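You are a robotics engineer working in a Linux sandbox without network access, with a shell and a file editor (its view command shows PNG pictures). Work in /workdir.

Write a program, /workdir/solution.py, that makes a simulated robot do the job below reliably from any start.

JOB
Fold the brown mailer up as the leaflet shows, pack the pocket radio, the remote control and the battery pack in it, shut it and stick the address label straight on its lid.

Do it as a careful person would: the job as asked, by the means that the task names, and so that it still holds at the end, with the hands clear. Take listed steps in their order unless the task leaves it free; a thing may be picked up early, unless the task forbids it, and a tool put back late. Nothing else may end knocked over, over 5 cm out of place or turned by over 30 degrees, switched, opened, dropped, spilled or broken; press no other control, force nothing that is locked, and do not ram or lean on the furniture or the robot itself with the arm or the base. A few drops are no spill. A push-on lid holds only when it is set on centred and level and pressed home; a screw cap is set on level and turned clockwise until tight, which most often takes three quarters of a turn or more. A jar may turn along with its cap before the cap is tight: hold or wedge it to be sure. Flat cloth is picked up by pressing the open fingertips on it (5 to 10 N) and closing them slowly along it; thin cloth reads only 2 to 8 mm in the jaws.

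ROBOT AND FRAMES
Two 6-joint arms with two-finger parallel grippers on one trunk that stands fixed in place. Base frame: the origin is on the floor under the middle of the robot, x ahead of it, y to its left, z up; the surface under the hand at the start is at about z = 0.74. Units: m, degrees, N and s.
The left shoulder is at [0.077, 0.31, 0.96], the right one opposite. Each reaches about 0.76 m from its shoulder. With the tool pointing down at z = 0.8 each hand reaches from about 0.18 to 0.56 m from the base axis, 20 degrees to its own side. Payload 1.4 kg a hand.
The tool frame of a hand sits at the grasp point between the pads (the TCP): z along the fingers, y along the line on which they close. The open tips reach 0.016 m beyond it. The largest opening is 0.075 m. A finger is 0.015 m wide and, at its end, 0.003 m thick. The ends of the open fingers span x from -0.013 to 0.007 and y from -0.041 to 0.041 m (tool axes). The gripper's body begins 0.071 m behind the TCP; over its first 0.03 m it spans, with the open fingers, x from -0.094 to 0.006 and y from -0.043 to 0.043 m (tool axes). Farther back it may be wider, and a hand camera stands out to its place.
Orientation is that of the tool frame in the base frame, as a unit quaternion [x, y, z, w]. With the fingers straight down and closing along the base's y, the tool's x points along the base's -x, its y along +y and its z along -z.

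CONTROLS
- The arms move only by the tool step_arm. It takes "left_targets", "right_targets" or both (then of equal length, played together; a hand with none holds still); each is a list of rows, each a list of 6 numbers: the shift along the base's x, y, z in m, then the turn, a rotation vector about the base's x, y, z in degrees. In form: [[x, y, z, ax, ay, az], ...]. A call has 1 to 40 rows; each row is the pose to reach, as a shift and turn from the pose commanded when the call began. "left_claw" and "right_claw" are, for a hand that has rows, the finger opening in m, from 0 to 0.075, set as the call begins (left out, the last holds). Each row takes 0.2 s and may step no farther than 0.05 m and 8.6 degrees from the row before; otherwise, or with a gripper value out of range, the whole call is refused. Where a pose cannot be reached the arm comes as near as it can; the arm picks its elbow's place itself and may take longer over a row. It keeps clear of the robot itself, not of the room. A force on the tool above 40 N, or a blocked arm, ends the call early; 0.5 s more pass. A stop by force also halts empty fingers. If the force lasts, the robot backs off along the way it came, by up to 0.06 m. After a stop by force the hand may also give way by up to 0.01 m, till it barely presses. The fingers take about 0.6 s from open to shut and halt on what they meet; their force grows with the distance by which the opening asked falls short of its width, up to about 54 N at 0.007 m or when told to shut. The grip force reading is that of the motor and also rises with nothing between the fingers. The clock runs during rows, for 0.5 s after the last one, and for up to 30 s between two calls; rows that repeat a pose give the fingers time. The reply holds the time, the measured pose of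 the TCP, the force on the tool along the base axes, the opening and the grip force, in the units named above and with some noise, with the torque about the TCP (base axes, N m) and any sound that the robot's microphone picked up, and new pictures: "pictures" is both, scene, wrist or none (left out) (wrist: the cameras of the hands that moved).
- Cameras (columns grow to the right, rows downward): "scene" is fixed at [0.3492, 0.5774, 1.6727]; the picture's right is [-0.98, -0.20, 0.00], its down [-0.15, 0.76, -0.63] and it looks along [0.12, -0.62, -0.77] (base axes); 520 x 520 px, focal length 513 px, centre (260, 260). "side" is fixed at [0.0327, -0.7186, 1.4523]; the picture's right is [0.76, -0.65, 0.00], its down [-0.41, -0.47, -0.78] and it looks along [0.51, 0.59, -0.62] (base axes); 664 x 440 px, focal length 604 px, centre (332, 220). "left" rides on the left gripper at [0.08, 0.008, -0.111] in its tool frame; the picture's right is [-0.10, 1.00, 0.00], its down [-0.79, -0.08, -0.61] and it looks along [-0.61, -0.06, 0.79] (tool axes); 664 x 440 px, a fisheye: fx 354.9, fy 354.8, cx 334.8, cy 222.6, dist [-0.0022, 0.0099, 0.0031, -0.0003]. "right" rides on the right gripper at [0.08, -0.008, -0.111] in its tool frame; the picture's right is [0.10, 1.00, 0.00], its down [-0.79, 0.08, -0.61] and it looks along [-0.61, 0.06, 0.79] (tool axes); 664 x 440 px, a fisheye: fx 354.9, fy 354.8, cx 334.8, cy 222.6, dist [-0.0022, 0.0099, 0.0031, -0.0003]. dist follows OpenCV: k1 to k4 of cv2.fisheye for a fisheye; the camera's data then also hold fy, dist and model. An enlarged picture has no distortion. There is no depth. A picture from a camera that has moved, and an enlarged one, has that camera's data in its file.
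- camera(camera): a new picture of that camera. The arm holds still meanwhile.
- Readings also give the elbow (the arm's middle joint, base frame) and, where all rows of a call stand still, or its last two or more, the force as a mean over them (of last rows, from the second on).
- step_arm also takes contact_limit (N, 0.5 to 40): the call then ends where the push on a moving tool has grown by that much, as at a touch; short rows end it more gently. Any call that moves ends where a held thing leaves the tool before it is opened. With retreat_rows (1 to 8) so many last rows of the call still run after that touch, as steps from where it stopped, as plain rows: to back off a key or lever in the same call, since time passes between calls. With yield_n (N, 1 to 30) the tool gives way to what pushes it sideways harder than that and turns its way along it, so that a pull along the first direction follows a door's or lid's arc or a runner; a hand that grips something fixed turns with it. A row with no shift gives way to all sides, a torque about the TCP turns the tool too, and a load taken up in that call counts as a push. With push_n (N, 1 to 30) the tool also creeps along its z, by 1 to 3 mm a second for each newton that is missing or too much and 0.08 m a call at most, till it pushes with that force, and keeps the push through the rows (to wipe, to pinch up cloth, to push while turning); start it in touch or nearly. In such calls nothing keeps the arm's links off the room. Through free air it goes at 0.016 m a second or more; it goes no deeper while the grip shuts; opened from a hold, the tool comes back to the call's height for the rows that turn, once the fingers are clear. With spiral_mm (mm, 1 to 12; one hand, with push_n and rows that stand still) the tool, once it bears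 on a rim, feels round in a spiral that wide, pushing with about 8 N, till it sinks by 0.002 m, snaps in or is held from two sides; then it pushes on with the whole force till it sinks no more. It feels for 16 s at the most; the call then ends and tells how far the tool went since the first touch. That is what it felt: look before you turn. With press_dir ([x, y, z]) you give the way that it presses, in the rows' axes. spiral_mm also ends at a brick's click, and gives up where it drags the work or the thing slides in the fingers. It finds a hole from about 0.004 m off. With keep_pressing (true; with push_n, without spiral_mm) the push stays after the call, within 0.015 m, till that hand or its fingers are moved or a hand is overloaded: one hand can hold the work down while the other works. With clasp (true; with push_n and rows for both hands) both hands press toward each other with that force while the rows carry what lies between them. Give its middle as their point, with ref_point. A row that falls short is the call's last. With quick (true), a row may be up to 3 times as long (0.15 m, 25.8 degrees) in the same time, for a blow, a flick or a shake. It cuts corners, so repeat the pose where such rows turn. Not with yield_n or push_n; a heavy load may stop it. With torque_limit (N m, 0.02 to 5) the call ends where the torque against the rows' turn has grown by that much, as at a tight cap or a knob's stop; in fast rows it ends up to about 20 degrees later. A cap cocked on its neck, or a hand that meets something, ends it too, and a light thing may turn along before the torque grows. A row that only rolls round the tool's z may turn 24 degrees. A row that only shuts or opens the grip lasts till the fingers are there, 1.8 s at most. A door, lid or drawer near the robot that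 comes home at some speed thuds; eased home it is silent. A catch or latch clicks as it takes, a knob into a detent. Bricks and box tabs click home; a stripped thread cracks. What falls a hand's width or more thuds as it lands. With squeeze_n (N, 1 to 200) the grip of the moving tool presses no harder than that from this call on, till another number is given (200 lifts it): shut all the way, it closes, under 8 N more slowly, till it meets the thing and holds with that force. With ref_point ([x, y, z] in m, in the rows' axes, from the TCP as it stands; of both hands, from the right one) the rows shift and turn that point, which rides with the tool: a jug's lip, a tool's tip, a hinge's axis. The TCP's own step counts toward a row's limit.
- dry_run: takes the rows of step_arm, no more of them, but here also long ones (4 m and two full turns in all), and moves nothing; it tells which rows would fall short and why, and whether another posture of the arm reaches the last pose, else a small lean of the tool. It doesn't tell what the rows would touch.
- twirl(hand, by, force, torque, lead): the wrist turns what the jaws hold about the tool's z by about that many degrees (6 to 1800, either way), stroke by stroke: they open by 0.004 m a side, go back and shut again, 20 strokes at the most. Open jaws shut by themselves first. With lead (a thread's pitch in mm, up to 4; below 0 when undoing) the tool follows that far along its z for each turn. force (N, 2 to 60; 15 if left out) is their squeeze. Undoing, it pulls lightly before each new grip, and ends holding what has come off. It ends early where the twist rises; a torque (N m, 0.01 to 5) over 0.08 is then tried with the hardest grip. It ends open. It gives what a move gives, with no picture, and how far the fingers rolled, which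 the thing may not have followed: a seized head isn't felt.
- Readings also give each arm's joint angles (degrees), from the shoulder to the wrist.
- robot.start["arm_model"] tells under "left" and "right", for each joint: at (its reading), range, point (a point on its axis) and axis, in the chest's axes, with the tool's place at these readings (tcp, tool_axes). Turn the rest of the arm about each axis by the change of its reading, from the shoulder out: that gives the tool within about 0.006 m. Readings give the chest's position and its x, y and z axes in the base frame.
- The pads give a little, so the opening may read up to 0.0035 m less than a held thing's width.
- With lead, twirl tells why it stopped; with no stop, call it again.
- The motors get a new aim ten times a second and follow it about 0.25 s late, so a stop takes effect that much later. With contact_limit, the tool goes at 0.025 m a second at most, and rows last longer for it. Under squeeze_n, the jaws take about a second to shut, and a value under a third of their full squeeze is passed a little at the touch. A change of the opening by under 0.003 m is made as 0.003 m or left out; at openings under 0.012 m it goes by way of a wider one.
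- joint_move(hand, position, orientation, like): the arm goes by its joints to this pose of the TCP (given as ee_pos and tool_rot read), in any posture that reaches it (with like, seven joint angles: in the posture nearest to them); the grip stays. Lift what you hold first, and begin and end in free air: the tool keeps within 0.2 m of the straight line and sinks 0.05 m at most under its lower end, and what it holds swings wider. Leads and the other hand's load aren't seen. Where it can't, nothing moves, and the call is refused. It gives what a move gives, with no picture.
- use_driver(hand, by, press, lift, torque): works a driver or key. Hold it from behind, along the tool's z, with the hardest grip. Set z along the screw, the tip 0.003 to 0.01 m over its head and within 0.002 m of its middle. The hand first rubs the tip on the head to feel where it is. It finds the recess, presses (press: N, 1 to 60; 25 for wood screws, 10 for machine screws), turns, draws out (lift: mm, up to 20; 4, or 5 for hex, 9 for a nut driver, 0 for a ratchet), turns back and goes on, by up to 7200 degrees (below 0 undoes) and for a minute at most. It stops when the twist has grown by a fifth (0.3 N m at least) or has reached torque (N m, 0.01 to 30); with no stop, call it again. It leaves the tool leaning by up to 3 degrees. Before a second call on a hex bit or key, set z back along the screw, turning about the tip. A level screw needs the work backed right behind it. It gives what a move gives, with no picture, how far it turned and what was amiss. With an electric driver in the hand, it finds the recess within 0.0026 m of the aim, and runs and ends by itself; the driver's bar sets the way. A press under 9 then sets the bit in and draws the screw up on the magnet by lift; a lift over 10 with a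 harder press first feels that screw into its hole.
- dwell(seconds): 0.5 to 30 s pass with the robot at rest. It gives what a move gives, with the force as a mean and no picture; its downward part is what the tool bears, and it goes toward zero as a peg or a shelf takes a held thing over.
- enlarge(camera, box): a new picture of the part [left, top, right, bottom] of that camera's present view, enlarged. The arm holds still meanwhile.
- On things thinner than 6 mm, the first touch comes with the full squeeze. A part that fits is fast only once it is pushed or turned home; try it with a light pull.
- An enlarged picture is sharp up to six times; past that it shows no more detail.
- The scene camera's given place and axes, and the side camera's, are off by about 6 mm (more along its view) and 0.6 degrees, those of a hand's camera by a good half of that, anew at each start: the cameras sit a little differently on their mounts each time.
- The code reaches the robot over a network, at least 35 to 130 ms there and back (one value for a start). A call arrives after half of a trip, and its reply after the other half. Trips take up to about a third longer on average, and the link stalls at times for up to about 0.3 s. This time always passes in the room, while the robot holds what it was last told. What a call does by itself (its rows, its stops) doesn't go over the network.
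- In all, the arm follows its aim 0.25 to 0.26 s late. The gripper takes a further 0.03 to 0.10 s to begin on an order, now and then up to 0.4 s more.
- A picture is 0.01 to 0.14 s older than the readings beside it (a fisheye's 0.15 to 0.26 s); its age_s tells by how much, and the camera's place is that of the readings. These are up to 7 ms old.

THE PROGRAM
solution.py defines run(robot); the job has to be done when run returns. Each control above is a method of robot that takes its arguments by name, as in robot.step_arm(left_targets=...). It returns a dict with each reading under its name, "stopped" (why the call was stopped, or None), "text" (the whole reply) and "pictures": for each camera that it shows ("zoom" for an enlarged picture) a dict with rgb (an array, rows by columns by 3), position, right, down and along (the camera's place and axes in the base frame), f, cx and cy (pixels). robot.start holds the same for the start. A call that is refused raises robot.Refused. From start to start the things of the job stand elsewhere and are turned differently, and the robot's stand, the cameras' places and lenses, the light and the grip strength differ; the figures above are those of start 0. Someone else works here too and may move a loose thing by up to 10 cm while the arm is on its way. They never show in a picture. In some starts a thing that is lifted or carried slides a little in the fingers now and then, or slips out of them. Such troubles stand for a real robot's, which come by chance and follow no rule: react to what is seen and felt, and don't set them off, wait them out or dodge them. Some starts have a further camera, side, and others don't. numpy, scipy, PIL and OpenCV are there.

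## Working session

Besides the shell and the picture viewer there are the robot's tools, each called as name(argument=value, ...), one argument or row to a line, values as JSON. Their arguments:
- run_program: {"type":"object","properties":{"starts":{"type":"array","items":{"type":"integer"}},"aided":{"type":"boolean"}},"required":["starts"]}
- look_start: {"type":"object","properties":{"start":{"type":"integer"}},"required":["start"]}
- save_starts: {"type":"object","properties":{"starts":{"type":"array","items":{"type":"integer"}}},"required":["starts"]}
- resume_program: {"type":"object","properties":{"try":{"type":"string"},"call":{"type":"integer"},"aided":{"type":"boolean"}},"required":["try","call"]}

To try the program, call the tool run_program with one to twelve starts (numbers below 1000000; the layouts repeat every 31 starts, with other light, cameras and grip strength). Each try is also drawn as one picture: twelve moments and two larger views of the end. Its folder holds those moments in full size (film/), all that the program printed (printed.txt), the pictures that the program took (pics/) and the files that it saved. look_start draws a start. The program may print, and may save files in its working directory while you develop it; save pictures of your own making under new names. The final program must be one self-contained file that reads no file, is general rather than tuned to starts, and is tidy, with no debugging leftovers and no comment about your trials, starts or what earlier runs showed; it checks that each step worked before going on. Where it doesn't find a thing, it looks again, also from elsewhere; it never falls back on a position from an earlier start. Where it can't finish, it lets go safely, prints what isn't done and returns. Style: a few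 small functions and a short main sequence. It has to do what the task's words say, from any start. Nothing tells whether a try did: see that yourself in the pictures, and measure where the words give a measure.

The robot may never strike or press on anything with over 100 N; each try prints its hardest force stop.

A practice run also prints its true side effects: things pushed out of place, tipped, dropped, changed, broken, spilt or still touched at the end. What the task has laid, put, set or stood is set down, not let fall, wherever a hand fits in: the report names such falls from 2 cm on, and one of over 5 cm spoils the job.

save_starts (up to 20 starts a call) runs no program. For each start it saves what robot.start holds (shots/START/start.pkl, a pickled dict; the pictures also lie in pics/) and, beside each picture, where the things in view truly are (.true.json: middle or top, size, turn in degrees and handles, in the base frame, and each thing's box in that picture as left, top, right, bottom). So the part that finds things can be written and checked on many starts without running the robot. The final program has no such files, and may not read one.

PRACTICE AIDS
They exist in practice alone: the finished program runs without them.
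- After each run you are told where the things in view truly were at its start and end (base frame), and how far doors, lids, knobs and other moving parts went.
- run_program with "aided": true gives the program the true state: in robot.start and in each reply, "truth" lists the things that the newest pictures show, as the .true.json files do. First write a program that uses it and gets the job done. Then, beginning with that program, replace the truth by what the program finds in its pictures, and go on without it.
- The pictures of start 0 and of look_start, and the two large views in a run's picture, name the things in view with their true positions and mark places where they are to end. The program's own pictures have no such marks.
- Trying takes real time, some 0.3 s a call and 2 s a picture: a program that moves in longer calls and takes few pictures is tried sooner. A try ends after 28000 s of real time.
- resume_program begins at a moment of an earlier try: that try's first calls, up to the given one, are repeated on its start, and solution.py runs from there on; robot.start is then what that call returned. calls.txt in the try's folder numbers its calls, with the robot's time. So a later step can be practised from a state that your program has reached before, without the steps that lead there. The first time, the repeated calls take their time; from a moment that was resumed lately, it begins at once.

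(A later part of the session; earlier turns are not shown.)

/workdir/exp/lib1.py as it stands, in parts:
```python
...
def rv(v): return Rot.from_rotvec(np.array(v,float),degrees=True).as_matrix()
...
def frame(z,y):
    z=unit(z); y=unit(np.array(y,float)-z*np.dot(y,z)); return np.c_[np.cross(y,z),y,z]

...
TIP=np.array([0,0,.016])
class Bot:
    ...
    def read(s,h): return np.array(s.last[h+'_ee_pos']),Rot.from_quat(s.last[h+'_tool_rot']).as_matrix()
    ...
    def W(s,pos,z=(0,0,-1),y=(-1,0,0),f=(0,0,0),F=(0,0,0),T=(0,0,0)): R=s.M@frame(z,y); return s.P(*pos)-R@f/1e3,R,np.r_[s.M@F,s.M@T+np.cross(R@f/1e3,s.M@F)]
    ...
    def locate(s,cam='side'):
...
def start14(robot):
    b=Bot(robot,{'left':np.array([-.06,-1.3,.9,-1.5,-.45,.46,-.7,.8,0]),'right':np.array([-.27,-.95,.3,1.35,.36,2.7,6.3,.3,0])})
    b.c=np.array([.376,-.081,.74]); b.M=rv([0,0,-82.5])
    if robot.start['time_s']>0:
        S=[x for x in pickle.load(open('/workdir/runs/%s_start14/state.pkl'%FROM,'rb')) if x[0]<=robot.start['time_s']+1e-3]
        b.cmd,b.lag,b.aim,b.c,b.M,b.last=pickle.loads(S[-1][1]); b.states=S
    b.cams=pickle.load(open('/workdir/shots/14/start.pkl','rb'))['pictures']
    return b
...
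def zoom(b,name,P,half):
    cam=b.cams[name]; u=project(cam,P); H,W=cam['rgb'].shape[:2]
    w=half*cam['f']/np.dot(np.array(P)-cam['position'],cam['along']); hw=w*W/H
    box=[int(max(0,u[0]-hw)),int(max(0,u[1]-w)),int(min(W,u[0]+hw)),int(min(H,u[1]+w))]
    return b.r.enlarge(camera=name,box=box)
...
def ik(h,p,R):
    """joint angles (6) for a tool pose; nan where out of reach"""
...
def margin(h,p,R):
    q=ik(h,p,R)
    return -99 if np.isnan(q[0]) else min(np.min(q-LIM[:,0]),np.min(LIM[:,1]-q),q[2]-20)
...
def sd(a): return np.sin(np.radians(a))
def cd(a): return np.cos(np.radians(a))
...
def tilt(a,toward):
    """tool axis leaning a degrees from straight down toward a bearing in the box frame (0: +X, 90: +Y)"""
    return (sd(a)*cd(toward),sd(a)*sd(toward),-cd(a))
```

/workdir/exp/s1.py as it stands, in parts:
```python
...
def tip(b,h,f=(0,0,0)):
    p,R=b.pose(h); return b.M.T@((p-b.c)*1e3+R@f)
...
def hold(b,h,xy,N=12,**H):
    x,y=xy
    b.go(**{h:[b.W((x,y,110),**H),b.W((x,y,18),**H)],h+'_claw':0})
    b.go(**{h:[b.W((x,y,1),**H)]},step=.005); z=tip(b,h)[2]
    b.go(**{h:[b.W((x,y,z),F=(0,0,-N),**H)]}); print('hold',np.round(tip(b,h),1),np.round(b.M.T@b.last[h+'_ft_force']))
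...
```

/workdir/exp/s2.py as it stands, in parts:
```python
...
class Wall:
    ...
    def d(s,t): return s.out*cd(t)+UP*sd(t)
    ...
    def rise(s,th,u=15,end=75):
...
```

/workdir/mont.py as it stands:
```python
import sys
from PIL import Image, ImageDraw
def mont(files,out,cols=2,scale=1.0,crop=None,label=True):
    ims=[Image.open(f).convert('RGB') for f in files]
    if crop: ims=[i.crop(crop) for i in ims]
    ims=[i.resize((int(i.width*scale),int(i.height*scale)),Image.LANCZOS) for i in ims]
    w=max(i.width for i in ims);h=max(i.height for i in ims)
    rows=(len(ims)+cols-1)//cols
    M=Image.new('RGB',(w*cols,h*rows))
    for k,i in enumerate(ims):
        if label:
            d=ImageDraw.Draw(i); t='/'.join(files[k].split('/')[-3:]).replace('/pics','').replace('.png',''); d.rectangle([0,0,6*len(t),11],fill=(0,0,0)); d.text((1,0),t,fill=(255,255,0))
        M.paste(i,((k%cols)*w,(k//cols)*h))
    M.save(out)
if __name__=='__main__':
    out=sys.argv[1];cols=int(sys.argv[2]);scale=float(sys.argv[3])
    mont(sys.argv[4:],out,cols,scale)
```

View /workdir/v/a.png

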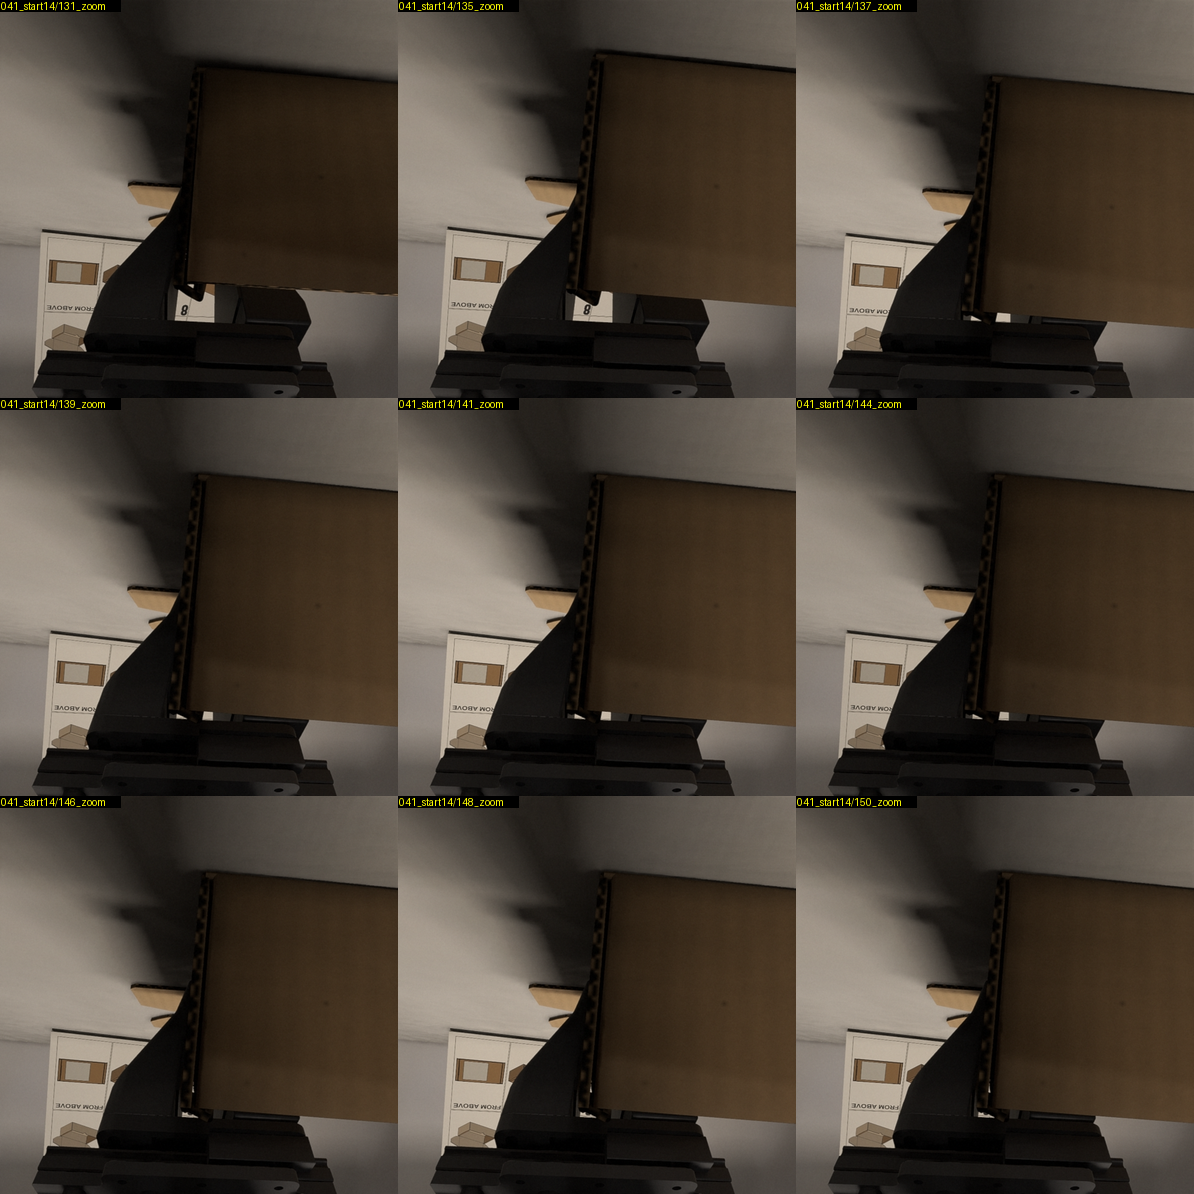

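```bash
cd /workdir; for r in 036 037 038 039 040; do echo == $r; cat runs/${r}_start14/printed.txt | cut -c1-200; done
```

```text
== 036
under [212. -12.  59.] rinwa=3 frwa=66 lfrea=-28 rwato=3 rouwa=5 louwa=-1 rfrea=81 rbaea=1
hook [205. -12.  57.] rinwa=9 frwa=80 lfrea=-28 rwato=10 rouwa=24 rfrea=81 rbaea=1
up [115. -14. 115.] rinwa=6 frwa=80 rwato=7 lfrea=-28 rouwa=78 rfrea=86 rbaea=1
rest rinwa=1 frwa=80 lfrea=-28 rwato=1 rouwa=35 rfrea=81
up [115. -15. 115.] rinwa=3 frwa=81 rwato=4 lfrea=-28 rouwa=80 rfrea=87 rbaea=1
   rinwa=3 frwa=81 rwato=4 lfrea=-28 rouwa=80 rfrea=87 rbaea=1
rest frwa=81 rinwa=1 lfrea=-28 rwato=1 rouwa=43 rfrea=81
up [116. -15. 115.] rinwa=2 frwa=81 rwato=3 lfrea=-28 rouwa=80 rfrea=87 rbaea=1
   rinwa=2 frwa=81 rwato=3 lfrea=-28 rouwa=80 rfrea=87 rbaea=1
rest frwa=81 lfrea=-28 rinwa=1 rwato=1 rouwa=44 rfrea=81
== 037
up [ 73.  -2. 106.] rinwa=13 rwato=22 frwa=80 lfrea=-28 rouwa=93 rfrea=108 rbaea=1
open rinwa=12 rwato=27 frwa=80 lfrea=-28 rouwa=92 rfrea=105 rbaea=1
over [51. -1. 63.] rwato=76 rouwa=92 rinwa=29 rfrea=99 frwa=80 lfrea=-28 rbaea=1
130 0.028 [86. -1. 34.] rouwa=89 rinwa=78 rwato=76 rfrea=89 frwa=80 lfrea=-28 rbaea=1
160 0.014 [92. -1. 29.] rinwa=100 rouwa=89 rwato=73 rfrea=89 frwa=81 lfrea=-28 rbaea=1
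180 0.009 [95. -2. 26.] rinwa=111 rouwa=90 rfrea=90 rwato=69 frwa=81 lfrea=-28 rbaea=1
sq 0.0087 [95. -2. 26.] rinwa=111 rouwa=90 rfrea=90 rwato=69 frwa=81 lfrea=-28 rbaea=1
rest rinwa=61 frwa=81 lfrea=-28 rwato=42 rfrea=81 rouwa=50 rbaea=1
 >  M[0 0 2]/-80/0 rinwa=61 frwa=81 lfrea=-28 rwato=42 rfrea=81 rouwa=50 rbaea=1
== 038
drag 0.0092 [96. -2. 20.] [-1. -1. 13.] rouwa=90 rinwa=112 rfrea=90 rwato=68 frwa=81 lfrea=-28 rbaea=1 []
lean 0.0157 [97. -1. 19.] [-2. -5. 12.] rouwa=90 rinwa=112 rfrea=90 rwato=68 frwa=81 lfrea=-28 rbaea=1 []
STOP stopped in row 4 (right hand): the held thing left the tool; the commanded pose is now the measured one
lean0 0.0087 [96. -3. 17.] [0. 1. 0.] rouwa=90 rinwa=116 rfrea=90 rwato=64 frwa=81 lfrea=-28 rbaea=1 []
front 0.0087 [97. -2. 21.] [ 1.  0. -2.] rouwa=90 rinwa=115 rfrea=90 rwato=65 frwa=89 lfrea=-28 rbaea=1 []
drag 0.0087 [95. -4. 16.] [-2.  0. 13.] rouwa=90 rinwa=114 rfrea=90 rwato=66 frwa=89 lfrea=-28 rbaea=1 bawa=1 []
sq 0.0084 [95. -3. 18.] [ 2.  1. -0.] rouwa=90 rinwa=114 rfrea=90 rwato=66 frwa=89 lfrea=-28 rbaea=1 bawa=1 []
open 0.0406 [94.  0. 26.] [ 1. -1. -1.] rouwa=89 rinwa=99 rfrea=89 rwato=61 frwa=89 lfrea=-28 rbaea=1 bawa=1 []
== 039
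loose 0.0134 [94. -1. 27.] [-1.  0.  1.] rinwa=108 rouwa=90 rfrea=90 rwato=67 frwa=81 lfrea=-28 rbaea=1 []
pitch 0.0134 [93. 12. 23.] [1. 1. 1.] rouwa=90 rinwa=110 rfrea=90 rwato=66 frwa=81 lfrea=-28 rbaea=1 []
sq 0.0087 [95. 14. 24.] [ 0.  0. -0.] rouwa=90 rinwa=115 rfrea=90 rwato=65 lfrea=-28 frwa=81 rbaea=1 []
20 0.0087 [94. 17. 21.] [-5. -2. 11.] rouwa=90 rinwa=115 rfrea=90 rwato=65 lfrea=-28 frwa=81 rbaea=1 []
14 0.0087 [92. 22. 20.] [-6. -3. 20.] rouwa=90 rinwa=114 rfrea=90 rwato=65 lfrea=-28 frwa=81 rbaea=1 []
10 0.0087 [93. 22. 17.] [-8. -4. 25.] rouwa=90 rinwa=114 rfrea=90 rwato=66 lfrea=-28 frwa=81 rbaea=1 []
8 0.0087 [93. 19. 12.] [-8. -3. 33.] rouwa=90 rinwa=113 rfrea=90 rwato=67 lfrea=-28 frwa=81 rbaea=1 []
open 0.0398 [93. 21. 25.] [ 1. -0. -2.] rinwa=89 rouwa=88 lfrea=-28 rfrea=89 rwato=63 frwa=81 rbaea=1 []
 >  M[12  7  6]/-76/1 rinwa=89 rouwa=88 lfrea=-28 rfrea=89 rwato=63 frwa=81 rbaea=1
== 040
loose 0.0199 [91. 24. 23.] [-2. -1.  0.] rinwa=107 rouwa=90 rfrea=89 rwato=62 lfrea=-28 frwa=81 rbaea=1 []
press 0.0199 [91. 20. 16.] [-1. -0. 13.] rinwa=98 rouwa=89 rfrea=89 rwato=73 lfrea=-28 frwa=81 rbaea=1 []
0.016 0.0162 [91. 21. 16.] [ 0.  0. 11.] rouwa=90 rinwa=103 rfrea=89 rwato=70 lfrea=-28 frwa=81 rbaea=1 []
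0.012 0.0134 [92. 21. 16.] [-3. -0. 14.] rouwa=90 rinwa=106 rfrea=90 rwato=70 lfrea=-28 frwa=81 rbaea=1 []
0 0.0087 [93. 21. 16.] [-1. -1. 13.] rouwa=90 rinwa=110 rfrea=90 rwato=70 lfrea=-28 frwa=82 rbaea=1 []
```

```bash
cd /workdir; for r in 038 039 040; do echo == $r; awk '/^FROM=/{p=1} p' runs/${r}_start14/solution.py | cut -c1-220; done; ls runs/039_start14/pics runs/038_start14/pics
```

```text
== 038
FROM='037'
def run(robot):
    b=start14(robot); W=b.W; h='right'; o='left'; s=1
    def H(lean): R=rv([0,s*lean,0])@frame((0,0,-1),(-1,0,0))@rv([0,-20,0]); return dict(z=R[:,2],y=R[:,1])
    def go(tag,**k):
        r=b.go(**k); print(tag,r[h+'_opening'],np.round(tip(b,h)),np.round(r[h+'_ft_force']),angles(b,h),[l for l in r['text'].split('\n') if 'click' in l])
    go('drag',right=[W((95,0,20),F=(0,0,-10),**H(0))],hold=2)
    go('lean',right=[W((95,0,20),F=(0,0,-10),**H(-12))],hold=2)
    go('lean0',right=[W((95,0,22),**H(0))],hold=2)
    w=Wall(b,o,(-45,-54),(0,-1),67.5,-35,-1)
    go('front',left=[W(w.c+32*w.d(92),F=(0,0,-6),**w.H(2))],right=[W((95,0,22),**H(0))],hold=3)
    go('drag',right=[W((95,0,16),F=(0,0,-10),**H(0))],hold=2)
    go('sq',right=[W((95,0,20),**H(0))],right_claw=0,squeeze_n=30,hold=4)
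    go('open',right=[W((95,0,26),**H(0))],right_claw=.04,hold=2)
== 039
FROM='037'
def run(robot):
    b=start14(robot); W=b.W; h='right'; o='left'; s=1
    def H(p): R=frame((0,0,-1),(-1,0,0))@rv([0,p,0]); return dict(z=R[:,2],y=R[:,1])
    def go(tag,**k):
        r=b.go(**k); print(tag,r[h+'_opening'],np.round(tip(b,h)),np.round(r[h+'_ft_force']),angles(b,h),[l for l in r['text'].split('\n') if 'click' in l])
    go('loose',right=[W((95,0,26),**H(-20))],right_claw=.013,hold=3)
    go('pitch',right=[W((95,22,28),**H(-40))],hold=1,step=.008)
    go('sq',right=[W((95,22,28),**H(-40))],left=[b.aim[o]],right_claw=0,left_claw=.03,squeeze_n=5,hold=6)
    for z,F in ((20,4),(14,8),(10,12),(8,18)):
        go(z,right=[W((95,22,z),F=(0,0,-F),**H(-40))],hold=1,step=.004)
    go('open',right=[W((95,22,26),**H(-40))],right_claw=.04,hold=2)
    b.look(cam='side',at=(90,0,30),half=.1)
== 040
FROM='039'
def run(robot):
    b=start14(robot); W=b.W; h='right'; o='left'; s=1
    def H(p): R=frame((0,0,-1),(-1,0,0))@rv([0,p,0]); return dict(z=R[:,2],y=R[:,1])
    def go(tag,**k):
        r=b.go(**k); print(tag,r[h+'_opening'],np.round(tip(b,h)),np.round(r[h+'_ft_force']),angles(b,h),[l for l in r['text'].split('\n') if 'click' in l])
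    def eye():
        c=b.r.camera(camera='left')['pictures']['left']; u=project(c,b.P(92,0,15)); b.r.enlarge(camera='left',box=[int(u[0]-90),int(u[1]-60),int(u[0]+90),int(u[1]+60)])
    p,Q,F=b.aim[o]; b.go(left=[(p+[0,0,.07],Q,F*0),W((-60,0,50),z=tilt(22,0),y=(0,1,0))],left_claw=.075); b.locate(); eye()
    go('loose',right=[W((93,22,22),**H(-40))],right_claw=.02,hold=3); eye()
    go('press',right=[W((93,22,17),F=(0,0,-10),**H(-40))],hold=2); eye()
    for w in (.016,.012,0):
        go(w,right=[W((93,22,17),F=(0,0,-10),**H(-40))],right_claw=w,squeeze_n=20,hold=4); eye()
runs/038_start14/pics:
124_zoom.json
124_zoom.png
126_zoom.json
126_zoom.png
128_zoom.json
128_zoom.png
130_zoom.json
130_zoom.png
133_zoom.json
133_zoom.png
135_zoom.json
135_zoom.png
137_zoom.json
137_zoom.png

runs/039_start14/pics:
124_zoom.json
124_zoom.png
126_zoom.json
126_zoom.png
129_zoom.json
129_zoom.png
131_zoom.json
131_zoom.png
133_zoom.json
133_zoom.png
135_zoom.json
135_zoom.png
137_zoom.json
137_zoom.png
139_zoom.json
139_zoom.png
140_zoom.json
140_zoom.png
```

```bash
cd /workdir; ls runs/040_start14/pics; python3 mont.py v/a.png 3 0.7 runs/040_start14/pics/*_zoom.png
```

```text
131_zoom.json
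131_zoom.png
132_zoom.json
132_zoom.png
133_left.json
133_left.png
134_zoom.json
134_zoom.png
136_zoom.json
136_zoom.png
137_left.json
137_left.png
138_zoom.json
138_zoom.png
140_zoom.json
140_zoom.png
141_left.json
141_left.png
142_zoom.json
142_zoom.png
145_zoom.json
145_zoom.png
146_left.json
146_left.png
147_zoom.json
147_zoom.png
149_zoom.json
149_zoom.png
150_left.json
150_left.png
151_zoom.json
151_zoom.png
153_zoom.json
153_zoom.png
154_left.json
154_left.png
155_zoom.json
155_zoom.png
```

View /workdir/v/a.png

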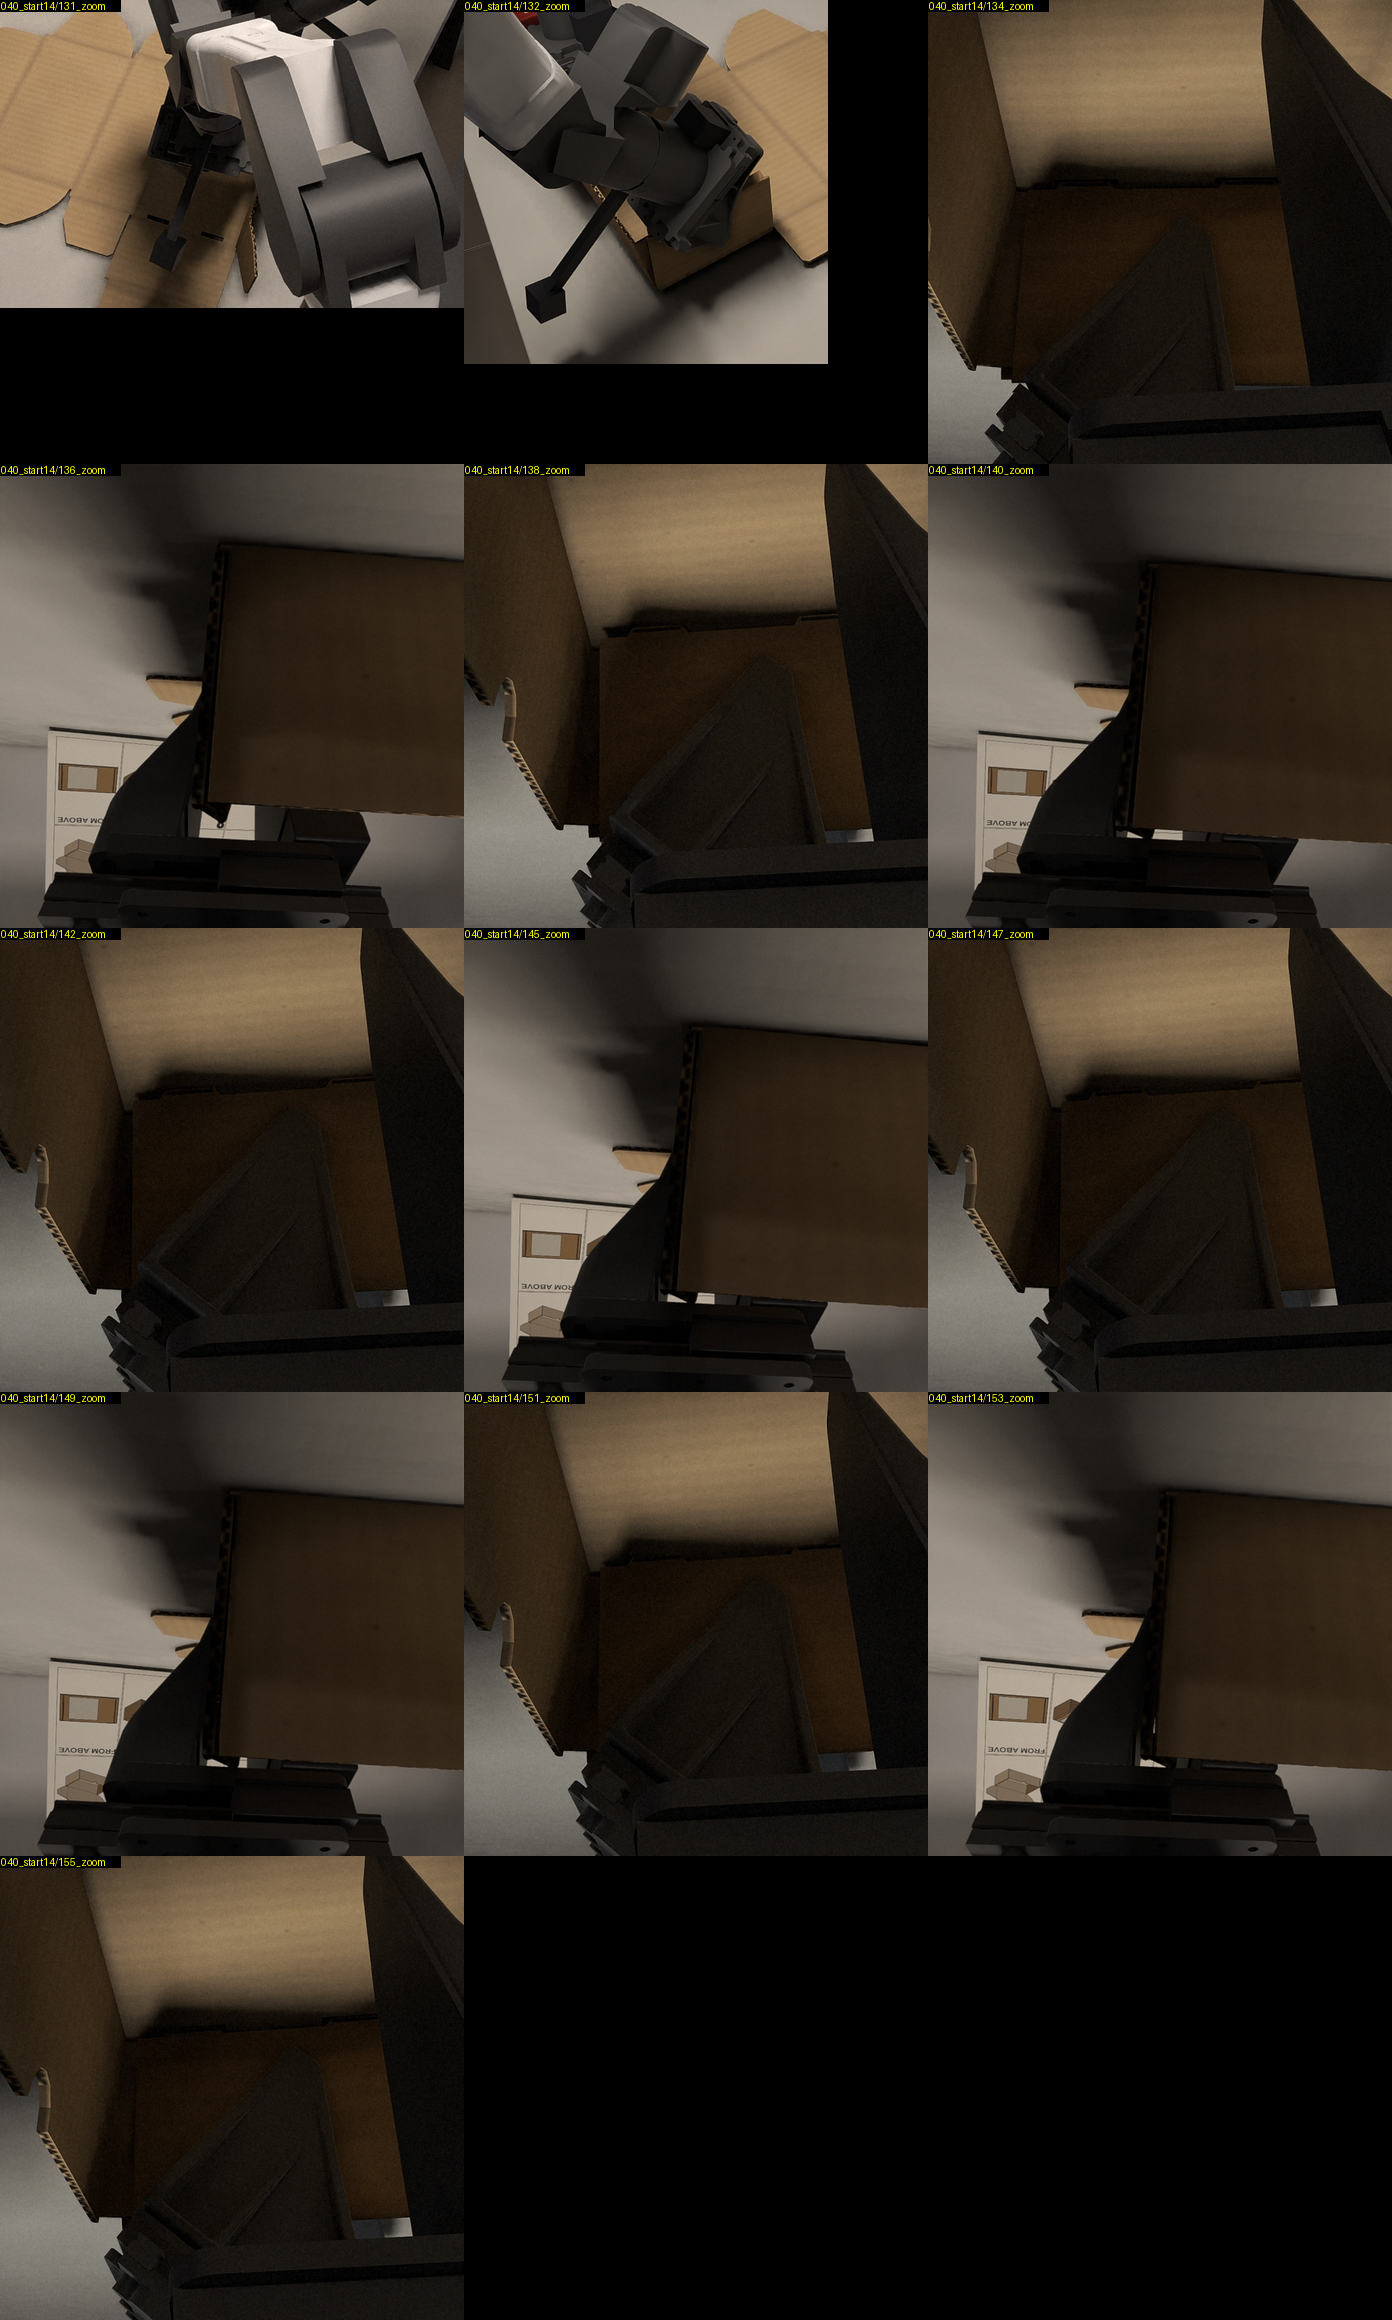

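```bash
cd /workdir; cat > exp/e10.py <<'EOF'
FROM='039'
def ang(b,cam):
    r=b.r.enlarge(camera=cam,box=[130,50,530,350]); D={t['name'][13:]:t['now'] for t in r.get('truth',[]) if 'now' in t}
    A=[D.get(k) for k in ('right outer wall','right wall top','right inner wall','right front ear','front wall')]
    if None in A[:3]: return A
    o,t,i=np.cumsum(A[:3]); return A,round(98.3+68*cd(o)+6.8*cd(t)+69.3*cd(i),1),round(1.3+68*sd(o)+6.8*sd(t)+69.3*sd(i),1)
def run(robot):
    b=start14(robot); W=b.W; h='right'; o='left'; s=1
    def H(p): R=frame((0,0,-1),(-1,0,0))@rv([0,p,0]); return dict(z=R[:,2],y=R[:,1])
    def go(tag,**k):
        r=b.go(**k); print(tag,r[h+'_opening'],r[h+'_gripper_force'],np.round(tip(b,h)),np.round(r[h+'_ft_force']),*ang(b,h)); return r
    r=go('loose',right=[W((94,22,26),**H(-40))],right_claw=.016,hold=3); print([k for k in r])
    w=Wall(b,o,(-45,-54),(0,-1),67.5,-35,-1); b.go(left=[b.aim[o]],left_claw=0,squeeze_n=200,hold=3)
    go('front',left=[W(w.c+30*w.d(93),F=(0,0,-8),**w.H(3))],hold=3)
    for w in (.0115,.0105,.0095,.0085):
        go(w,right=[W((95,22,25),**H(-40))],right_claw=.018,hold=2)
        go(w,right=[W((95,22,25),**H(-40))],right_claw=w,squeeze_n=200,hold=4)
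        go(' p',right=[W((95,22,19),F=(0,0,-20),**H(-40))],hold=2)
    go(w,right=[W((95,22,25),**H(-40))],right_claw=.018,hold=2)
    go('sq3',right=[W((95,22,25),**H(-40))],right_claw=0,squeeze_n=3,hold=8)
    r=go(' p',right=[W((95,22,19),F=(0,0,-22),**H(-40))],hold=2); print(r['text'][-300:])
EOF
./mk e10 98
```

```text
dry ok 35 calls
```

resume_program(
  try="runs/039_start14",
  call=98,
  aided=true,
)

```text
start 14: the program ran to its end; ended at 167 s after 35 calls; force stops 0; side effects: ml box front is still touched; ml box left front ear is still touched; ml box right side is still touched; ml box right inner is still touched; ml box right roll is still touched; picture: runs/042_start14/film.png
truly, at the start (base frame, m): brown mailer middle [0.376, -0.081, 0.741], turned -82.0 degrees; pocket radio middle [0.334, 0.216, 0.748], turned -82.0 degrees; brown mailer inside top [0.38, -0.08, 0.743], turned -82.0 degrees; remote control middle [0.462, 0.275, 0.748], turned -116.0 degrees; battery pack middle [0.545, 0.192, 0.748], turned -96.0 degrees; address label middle [0.449, -0.428, 0.815], turned -71.0 degrees; brown mailer front wall middle [0.289, -0.093, 0.741], turned to 0.0 degrees (shut 90.0, open 0.0); brown mailer right front ear middle [0.306, -0.21, 0.741], turned to -0.0 degrees (shut 90.0, open 0.0); brown mailer right outer wall middle [0.393, -0.212, 0.741], turned to -0.0 degrees (shut 90.0, open 0.0); brown mailer left front ear middle [0.274, 0.025, 0.741], turned to -0.0 degrees (shut 90.0, open 0.0); brown mailer right wall top middle [0.398, -0.249, 0.741], turned to 0.0 degrees (shut 90.0, open 0.0); brown mailer back wall middle [0.463, -0.069, 0.741], turned to -0.0 degrees (shut 90.0, open 0.0); brown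 mailer left outer wall middle [0.358, 0.05, 0.741], turned to -0.0 degrees (shut 90.0, open 0.0); brown mailer right back ear middle [0.477, -0.187, 0.741], turned to 0.0 degrees (shut 90.0, open 0.0); brown mailer right inner wall middle [0.403, -0.286, 0.741], turned to 0.0 degrees (shut 90.0, open 0.0); brown mailer left wall top middle [0.353, 0.087, 0.741], turned to 0.0 degrees (shut 90.0, open 0.0)
truly, at the end (base frame, m): brown mailer middle [0.384, -0.079, 0.741], turned -78.0 degrees; pocket radio middle [0.332, 0.221, 0.748], turned -80.0 degrees; brown mailer inside top [0.388, -0.078, 0.743], turned -78.0 degrees; remote control middle [0.462, 0.275, 0.748], turned -116.0 degrees; battery pack middle [0.545, 0.192, 0.748], turned -96.0 degrees; address label middle [0.449, -0.428, 0.815], turned -71.0 degrees; brown mailer right outer wall middle [0.404, -0.175, 0.776], turned to 90.0 degrees (shut 90.0, open 0.0); brown mailer right inner wall middle [0.403, -0.169, 0.778], turned to 110.4 degrees (shut 90.0, open 0.0); brown mailer right front ear middle [0.375, -0.178, 0.774], turned to 89.5 degrees (shut 90.0, open 0.0); brown mailer right wall top middle [0.404, -0.172, 0.811], turned to 69.7 degrees (shut 90.0, open 0.0); brown mailer left front ear middle [0.304, 0.026, 0.774], turned to -9.9 degrees (shut 90.0, open 0.0); brown mailer front wall middle [0.332, -0.09, 0.775], turned to 91.2 degrees (shut 90.0, open 0.0); brown mailer left outer wall middle [0.358, 0.051, 0.742], turned to 0.0 degrees (shut 90.0, open 0.0); brown mailer right back ear middle [0.493, -0.178, 0.742], turned to 0.9 degrees (shut 90.0, open 0.0); brown mailer left wall top middle [0.35, 0.087, 0.742], turned to -0.0 degrees (shut 90.0, open 0.0); brown mailer back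 wall middle [0.471, -0.061, 0.741], turned to 0.0 degrees (shut 90.0, open 0.0)
truly, parts that move: brown mailer front wall turns from 90 (shut) to 0 (open) degrees: 0 at the start, 0 to 91.3 on the way, 91.2 at the end; brown mailer right front ear turns from 90 (shut) to 0 (open) degrees: -0 at the start, -0 to 89.6 on the way, 89.5 at the end; brown mailer right outer wall turns from 90 (shut) to 0 (open) degrees: -0 at the start, -0 to 90.1 on the way, 90 at the end; brown mailer left front ear turns from 90 (shut) to 0 (open) degrees: -0 at the start, -28.1 to -0 on the way, -9.9 at the end; brown mailer right wall top turns from 90 (shut) to 0 (open) degrees: 0 at the start, 0 to 70.2 on the way, 69.7 at the end; brown mailer back wall turns from 90 (shut) to 0 (open) degrees: -0 at the start, -0.3 to 0.9 on the way, 0 at the end; brown mailer left outer wall turns from 90 (shut) to 0 (open) degrees: -0 at the start, -0 to 0.4 on the way, 0 at the end; brown mailer right back ear turns from 90 (shut) to 0 (open) degrees: 0 at the start, 0 to 0.9 on the way, 0.9 at the end
loose 0.0157 0.7 [94. 18. 24.] [0. 0. 1.] [89.7, 62.4, 110.7, 89.5, 80.9] 84.0 3.7
['stopped', 'text', 'time_s', 'left_ee_pos', 'left_tool_rot', 'left_ft_force', 'left_mean force', 'left_wrist_torque', 'left_opening', 'left_gripper_force', 'left_joint angles', 'left_elbow', 'right_ee_pos', 'right_tool_rot', 'right_ft_force', 'right_mean force', 'right_wrist_torque', 'right_opening', 'right_gripper_force', 'right_joint angles', 'right_elbow', "right joints allow a turn about the tool's z of", 'chest position', 'chest axes', 'truth', 'pictures']
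front 0.016 1.3 [97. 19. 24.] [-0. -1.  2.] [89.7, 64.3, 109.0, 89.5, 91.3] 84.1 3.5
0.0115 0.0162 1.0 [99. 20. 23.] [-1.  1.  2.] [89.7, 64.6, 108.4, 89.5, 91.3] 83.7 3.5
0.0115 0.0118 1.2 [100.  20.  23.] [-2. -1.  1.] [90.0, 65.9, 111.7, 89.5, 91.3] 89.2 2.8
 p 0.0115 0.3 [100.  12.  12.] [-1. -0. 26.] [89.8, 69.6, 108.5, 89.5, 91.2] 89.6 2.4
0.0105 0.0176 1.2 [98. 18. 23.] [-1.  0. -1.] [89.5, 66.4, 104.5, 89.5, 91.2] 81.1 3.7
0.0105 0.0109 0.8 [100.  18.  23.] [-0.  1.  0.] [90.0, 66.7, 111.8, 89.5, 91.2] 90.2 2.7
 p 0.0109 1.2 [99. 10. 12.] [-3. -2. 28.] [89.9, 69.4, 109.4, 89.5, 91.2] 90.5 2.4
0.0095 0.0182 1.4 [97. 18. 24.] [-0. -0. -3.] [89.5, 66.5, 104.5, 89.5, 91.3] 81.2 3.7
0.0095 0.0098 1.5 [100.  18.  23.] [ 1. -0. -1.] [90.1, 67.3, 112.2, 89.6, 91.2] 91.4 2.6
 p 0.0098 1.6 [100.  11.  12.] [-1.  0. 27.] [89.9, 70.2, 109.4, 89.5, 91.2] 91.4 2.3
0.0085 0.0182 1.3 [97. 19. 22.] [-0. -0. -3.] [89.6, 66.8, 104.5, 89.5, 91.3] 81.6 3.6
0.0085 0.0092 6.6 [101.  19.  22.] [-0. -1.  0.] [90.1, 67.3, 112.6, 89.6, 91.2] 91.9 2.6
 p 0.0092 6.5 [100.  13.  12.] [ 0. -1. 26.] [90.0, 69.6, 110.4, 89.5, 91.2] 91.9 2.4
0.0085 0.0185 1.7 [97. 20. 22.] [-1. -0. -0.] [89.5, 66.6, 104.4, 89.5, 91.3] 81.2 3.7
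sq3 0.0092 7.1 [100.  20.  22.] [ 0. -1.  0.] [90.1, 66.9, 113.0, 89.6, 91.2] 91.9 2.7
 p 0.0095 4.0 [100.  12.   9.] [ 1. -2. 27.] [90.0, 69.6, 110.4, 89.5, 91.2] 91.9 2.4
per_force: 4.0
right_joint angles: [24.0, 24.7, 0.0, 140.9, -24.6, 98.3, 7.3]
right_elbow: [0.1791, -0.247, 1.2001]
right joints allow a turn about the tool's z of: [110.0, -130.0]
chest position: [-0.0004, 0.0002, 0.9601]
chest axes: [[1.0, 0.0, 0.0004], [0.0, 1.0, -0.0001], [-0.0004, 0.0001, 1.0]]
```

```bash
cd /workdir
cat > t.py <<'EOF'
exec(open('exp/lib1.py').read())
def earpose(th,p,tl=0,e=0,r=42,X=112,zh=0):
    d=np.array([0,cd(th),sd(th)]); n=np.array([0,-sd(th),cd(th)]); o=np.array([-1.,0,0])*cd(e)+n*sd(e)
    z=-o*sd(p)-d*cd(p); x=-d*sd(p)+o*cd(p); P=np.array([-95,54,1.3+zh])+d*r+o*(X-95)
    T=rv([0,tl,0]); c=np.array([98,0,0]); return T@(P-c)+c,T@np.c_[x,np.cross(z,x),z]
for cx,cy in ((.38,-.08),(.38,0),(.38,-.15)):
  for yaw in (-90,-80,-70):
    for p in (60,70):
        M=rv([0,0,yaw]); o=''
        for th,tl,e in ((0,15,0),(0,15,25),(20,12,20),(45,0,10),(90,0,0),(140,0,0)):
            P,R=earpose(th,p,tl,e); q=ik('left',np.array([cx,cy,.74])+M@(P/1e3-R@TIP),M@R)
            o+=' |%4.0f%4.0f%4.0f%5.0f'%tuple(q[2:])
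        print(cx,cy,yaw,p,o)
EOF
python3 t.py
```

```text
0.38 -0.08 -90 60  | nan nan nan  nan | nan nan nan  nan | nan nan nan  nan |  59  53  27  -39 | 111  -1  35  -55 | 147 -83  55  -68
0.38 -0.08 -90 70  | nan nan nan  nan | nan nan nan  nan |  49  59  36   -7 |  81  23  22  -25 | 116 -17  26  -49 | 143 -89  40  -67
0.38 -0.08 -80 60  | nan nan nan  nan | nan nan nan  nan |  56  60  38   -5 |  90  20  29  -21 | 127 -22  42  -40 | 153 -94  72  -60
0.38 -0.08 -80 70  |  67  40  14    8 |  59  56  37   15 |  81  32  38    7 | 106 -11  26   -4 | 132 -43  34  -33 | 150-104  57  -60
0.38 -0.08 -70 60  |  74  41  13    5 |  67  55  34   16 |  85  34  38    9 | 112  -8  32   -3 | 139 -39  52  -27 | 155 -99  91  -54
0.38 -0.08 -70 70  | 101 -10  17   38 |  88  30  38   29 | 103  10  41   21 | 124 -38  33   11 | 144 -63  45  -21 | 154-113  76  -55
0.38 0 -90 60  | nan nan nan  nan | nan nan nan  nan | nan nan nan  nan |  55  72  29  -59 | 111  17  31  -74 | 153 -81  40  -78
0.38 0 -90 70  | nan nan nan  nan | nan nan nan  nan |  51  70  37  -21 |  73  52  21  -51 | 112  12  21  -76 | 148 -79  26  -80
0.38 0 -80 60  | nan nan nan  nan | nan nan nan  nan |  57  71  39  -19 |  86  43  27  -43 | 128  -8  35  -57 | 161-101  55  -68
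0.38 0 -80 70  |  46  84  17  -28 |  59  68  38    0 |  80  45  36   -9 | 101  17  21  -30 | 132 -22  25  -53 | 157-106  39  -68
0.38 0 -70 60  |  55  85  17  -32 |  64  69  36   -0 |  84  48  38   -7 | 109  14  28  -25 | 143 -29  41  -41 | 165-116  75  -59
0.38 0 -70 70  |  88  38  14   -2 |  86  44  37   12 | 102  24  37    4 | 122 -16  24   -9 | 147 -51  32  -35 | 162-125  58  -60
0.38 -0.15 -90 60  | nan nan nan  nan | nan nan nan  nan | nan nan nan  nan |  56  40  28  -23 | 106  -9  40  -43 | 138 -78  65  -63
0.38 -0.15 -90 70  | nan nan nan  nan | nan nan nan  nan |  38  55  37    5 |  80   5  25   -6 | 111 -29  32  -35 | 136 -85  52  -62
0.38 -0.15 -80 60  | nan nan nan  nan | nan nan nan  nan |  48  54  38    7 |  88   7  32   -5 | 120 -27  49  -30 | 142 -84  82  -57
0.38 -0.15 -80 70  |  74   7  16   37 |  53  49  38   28 |  76  25  40   19 | 103 -23  32   10 | 126 -48  43  -23 | 142 -95  68  -57
0.38 -0.15 -70 60  |  83   1  15   39 |  64  44  34   30 |  81  26  40   22 | 109 -18  38   10 | 131 -40  60  -19 | 143 -85 100  -51
0.38 -0.15 -70 70  | 101 -31  23   58 |  85  21  40   42 |  99   3  45   33 | 119 -45  41   22 | 136 -63  55  -15 | 144 -99  87  -52
```

```bash
cd /workdir
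cat > exp/e11.py <<'EOF'
FROM='026'
def allang(b,tag=''):
    D={}
    for c in ('side','scene'):
        for t in zoom(b,c,b.P(0,40,40),.2).get('truth',[]):
            if 'now' in t and abs(t['now'])>1.5: D[''.join(w[:1] if w in('left','right') else w[:2] for w in t['name'].split()[2:])]=round(t['now'])
            elif t['name']=='brown mailer': D['M']=(*map(int,np.round(b.M.T@(t['centre']-b.c)*1e3)),t['yaw'],t['tilt'])
    print(tag,' '.join(f'{k}={v}' for k,v in D.items()))
def run(robot):
    b=start14(robot); W=b.W; b.locate(); h='right'; o='left'; X=60
    w=Wall(b,h,(X,-54),(0,-1),67.5,-20,1); w.rise(17); b.locate()
    r0=w.r; r=26
    b.go(right=[W(w.c+r0*w.d(75),**w.H(-15))],right_claw=.012,hold=1)
    b.go(right=[W(w.c+r*w.d(75),**w.H(-15))],step=.008)
    q=b.go(right=[W(w.c+r*w.d(75),**w.H(-15))],right_claw=0,squeeze_n=200,hold=3); print('deep',q['right_opening'],np.round(tip(b,h))); b.locate(); allang(b)
    t=tip(b,h); X=t[0]; r=t[2]/sd(75)
    def P(be,Fd=0,Fy=0):
        al=75+.31*be; hp=np.array([X,54-108*cd(be),1.3+108*sd(be)]); F=np.array([0,Fy,-Fd])
        return W(hp+r*w.d(al),F=F,T=np.cross(-r*w.d(al)/1e3,F),**w.H(al-90))
    b.go(right=[P(10),P(20)],step=.01)
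    c0=b.c.copy(); b.c=b.c-b.M[:,1]*(b.P(0,54,0)[0]-.37); b.go(right=[P(20)],step=.01,hold=1); allang(b,'drag')
    hold(b,o,(-50,130),16,z=tilt(42,0),y=(0,1,0))
    Fd=lambda be:np.interp(be,[20,75,125,145],[0,12,12,10]); Fy=lambda be:np.interp(be,[20,45,75,90,120,145],[2,7,6,4,0,-1])
    b.go(right=[P(be,Fd(be),Fy(be)) for be in range(25,91,5)],hold=1); print(np.round(tip(b,h))); allang(b,'90')
    p,Q,F=b.aim[o]; b.go(left=[(p,Q,F*0),(p+[0,0,.04],Q,F*0),(b.P(-190,130,190),Q,F*0)])
    b.go(right=[P(be,Fd(be),Fy(be)) for be in range(95,121,5)],hold=1); print(np.round(tip(b,h))); allang(b,'120')
    b.go(right=[P(be,Fd(be),Fy(be)) for be in range(125,146,5)],hold=10); print(np.round(tip(b,h)),b.last['right_ft_force']); allang(b,'145')
    b.go(right=[P(be,Fd(be)*(be-80)/65) for be in range(140,79,-5)]+[P(be) for be in range(75,-1,-5)],hold=1); allang(b,'back')
EOF
./mk e11 18
```

```text
  File "/workdir/solution.py", line 43, in go
    if not (np.all(q>LIM[:,0]+1) and np.all(q<LIM[:,1]-1)): raise RuntimeError(f'reach {h} {np.round(s.M.T@(w[0]-s.c)*1e3)} {q}')
                                                            ^^^^^^^^^^^^^^^^^^^^^^^^^^^^^^^^^^^^^^^^^^^^^^^^^^^^^^^^^^^^^^^^^^^^^
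RuntimeError: reach right [ 62. 116. 115.] [ 18.9654  56.8964  48.003   91.3291  65.629  -80.8393]
```

```bash
cd /workdir; cat > t.py <<'EOF'
exec(open('exp/lib1.py').read())
for hx,hy in ((.37,-.08),(.37,.03),(.32,-.05)):
  for yaw in (-90,-105,-120):
    M=rv([0,0,yaw]); o=''
    for pitch in (-20,-35):
      o+=' |'
      for be in (60,90,120,145):
        best=0
        for al in range(60,170,2):
            d=np.array([0,-cd(al),sd(al)]); R=rv([-(al-90),0,0])@frame((0,0,-1),(0,-1,0))@rv([0,pitch,0])
            P=np.array([60,-108*cd(be),108*sd(be)])+26*d
            if margin('right',np.array([hx,hy,.74])+M@(P/1e3-R@TIP),M@R)>4: best=al
        o+=' %4d'%best
    print(hx,hy,yaw,o)
EOF
python3 t.py
```

```text
0.37 -0.08 -90  |  124  114  110  108 |  130  120  114  112
0.37 -0.08 -105  |  136  124  118  116 |  144  134  126  124
0.37 -0.08 -120  |  150  138  130  128 |  162  150  142  140
0.37 0.03 -90  |  124  114  106  102 |  134  124  116  112
0.37 0.03 -105  |  138  126  118  114 |  154  142  132  128
0.37 0.03 -120  |  160  146  136  132 |  168  166  156  150
0.32 -0.05 -90  |  132  122  116  114 |  138  128  122  120
0.32 -0.05 -105  |  144  134  126  124 |  156  144  136  134
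0.32 -0.05 -120  |  160  148  140  138 |  168  162  154  150
```

```bash
cd /workdir; python3 - <<'EOF'
s=open('exp/e11.py').read()
s=s.replace("    b.go(right=[W(w.c+r*w.d(75),**w.H(-15))],step=.008)","    w.pitch=-33; b.go(right=[W(w.c+r*w.d(75),**w.H(-15))],step=.008)")
s=s.replace("al=75+.31*be","al=75+.29*be")
s=s.replace("c0=b.c.copy(); b.c=b.c-b.M[:,1]*(b.P(0,54,0)[0]-.37);","b.M=rv([0,0,-103]); b.c=np.array([.37,-.1,.74])-b.M[:,1]*.054;")
open('exp/e11.py','w').write(s)
EOF
./mk e11 18
```

```text
dry ok 38 calls
```

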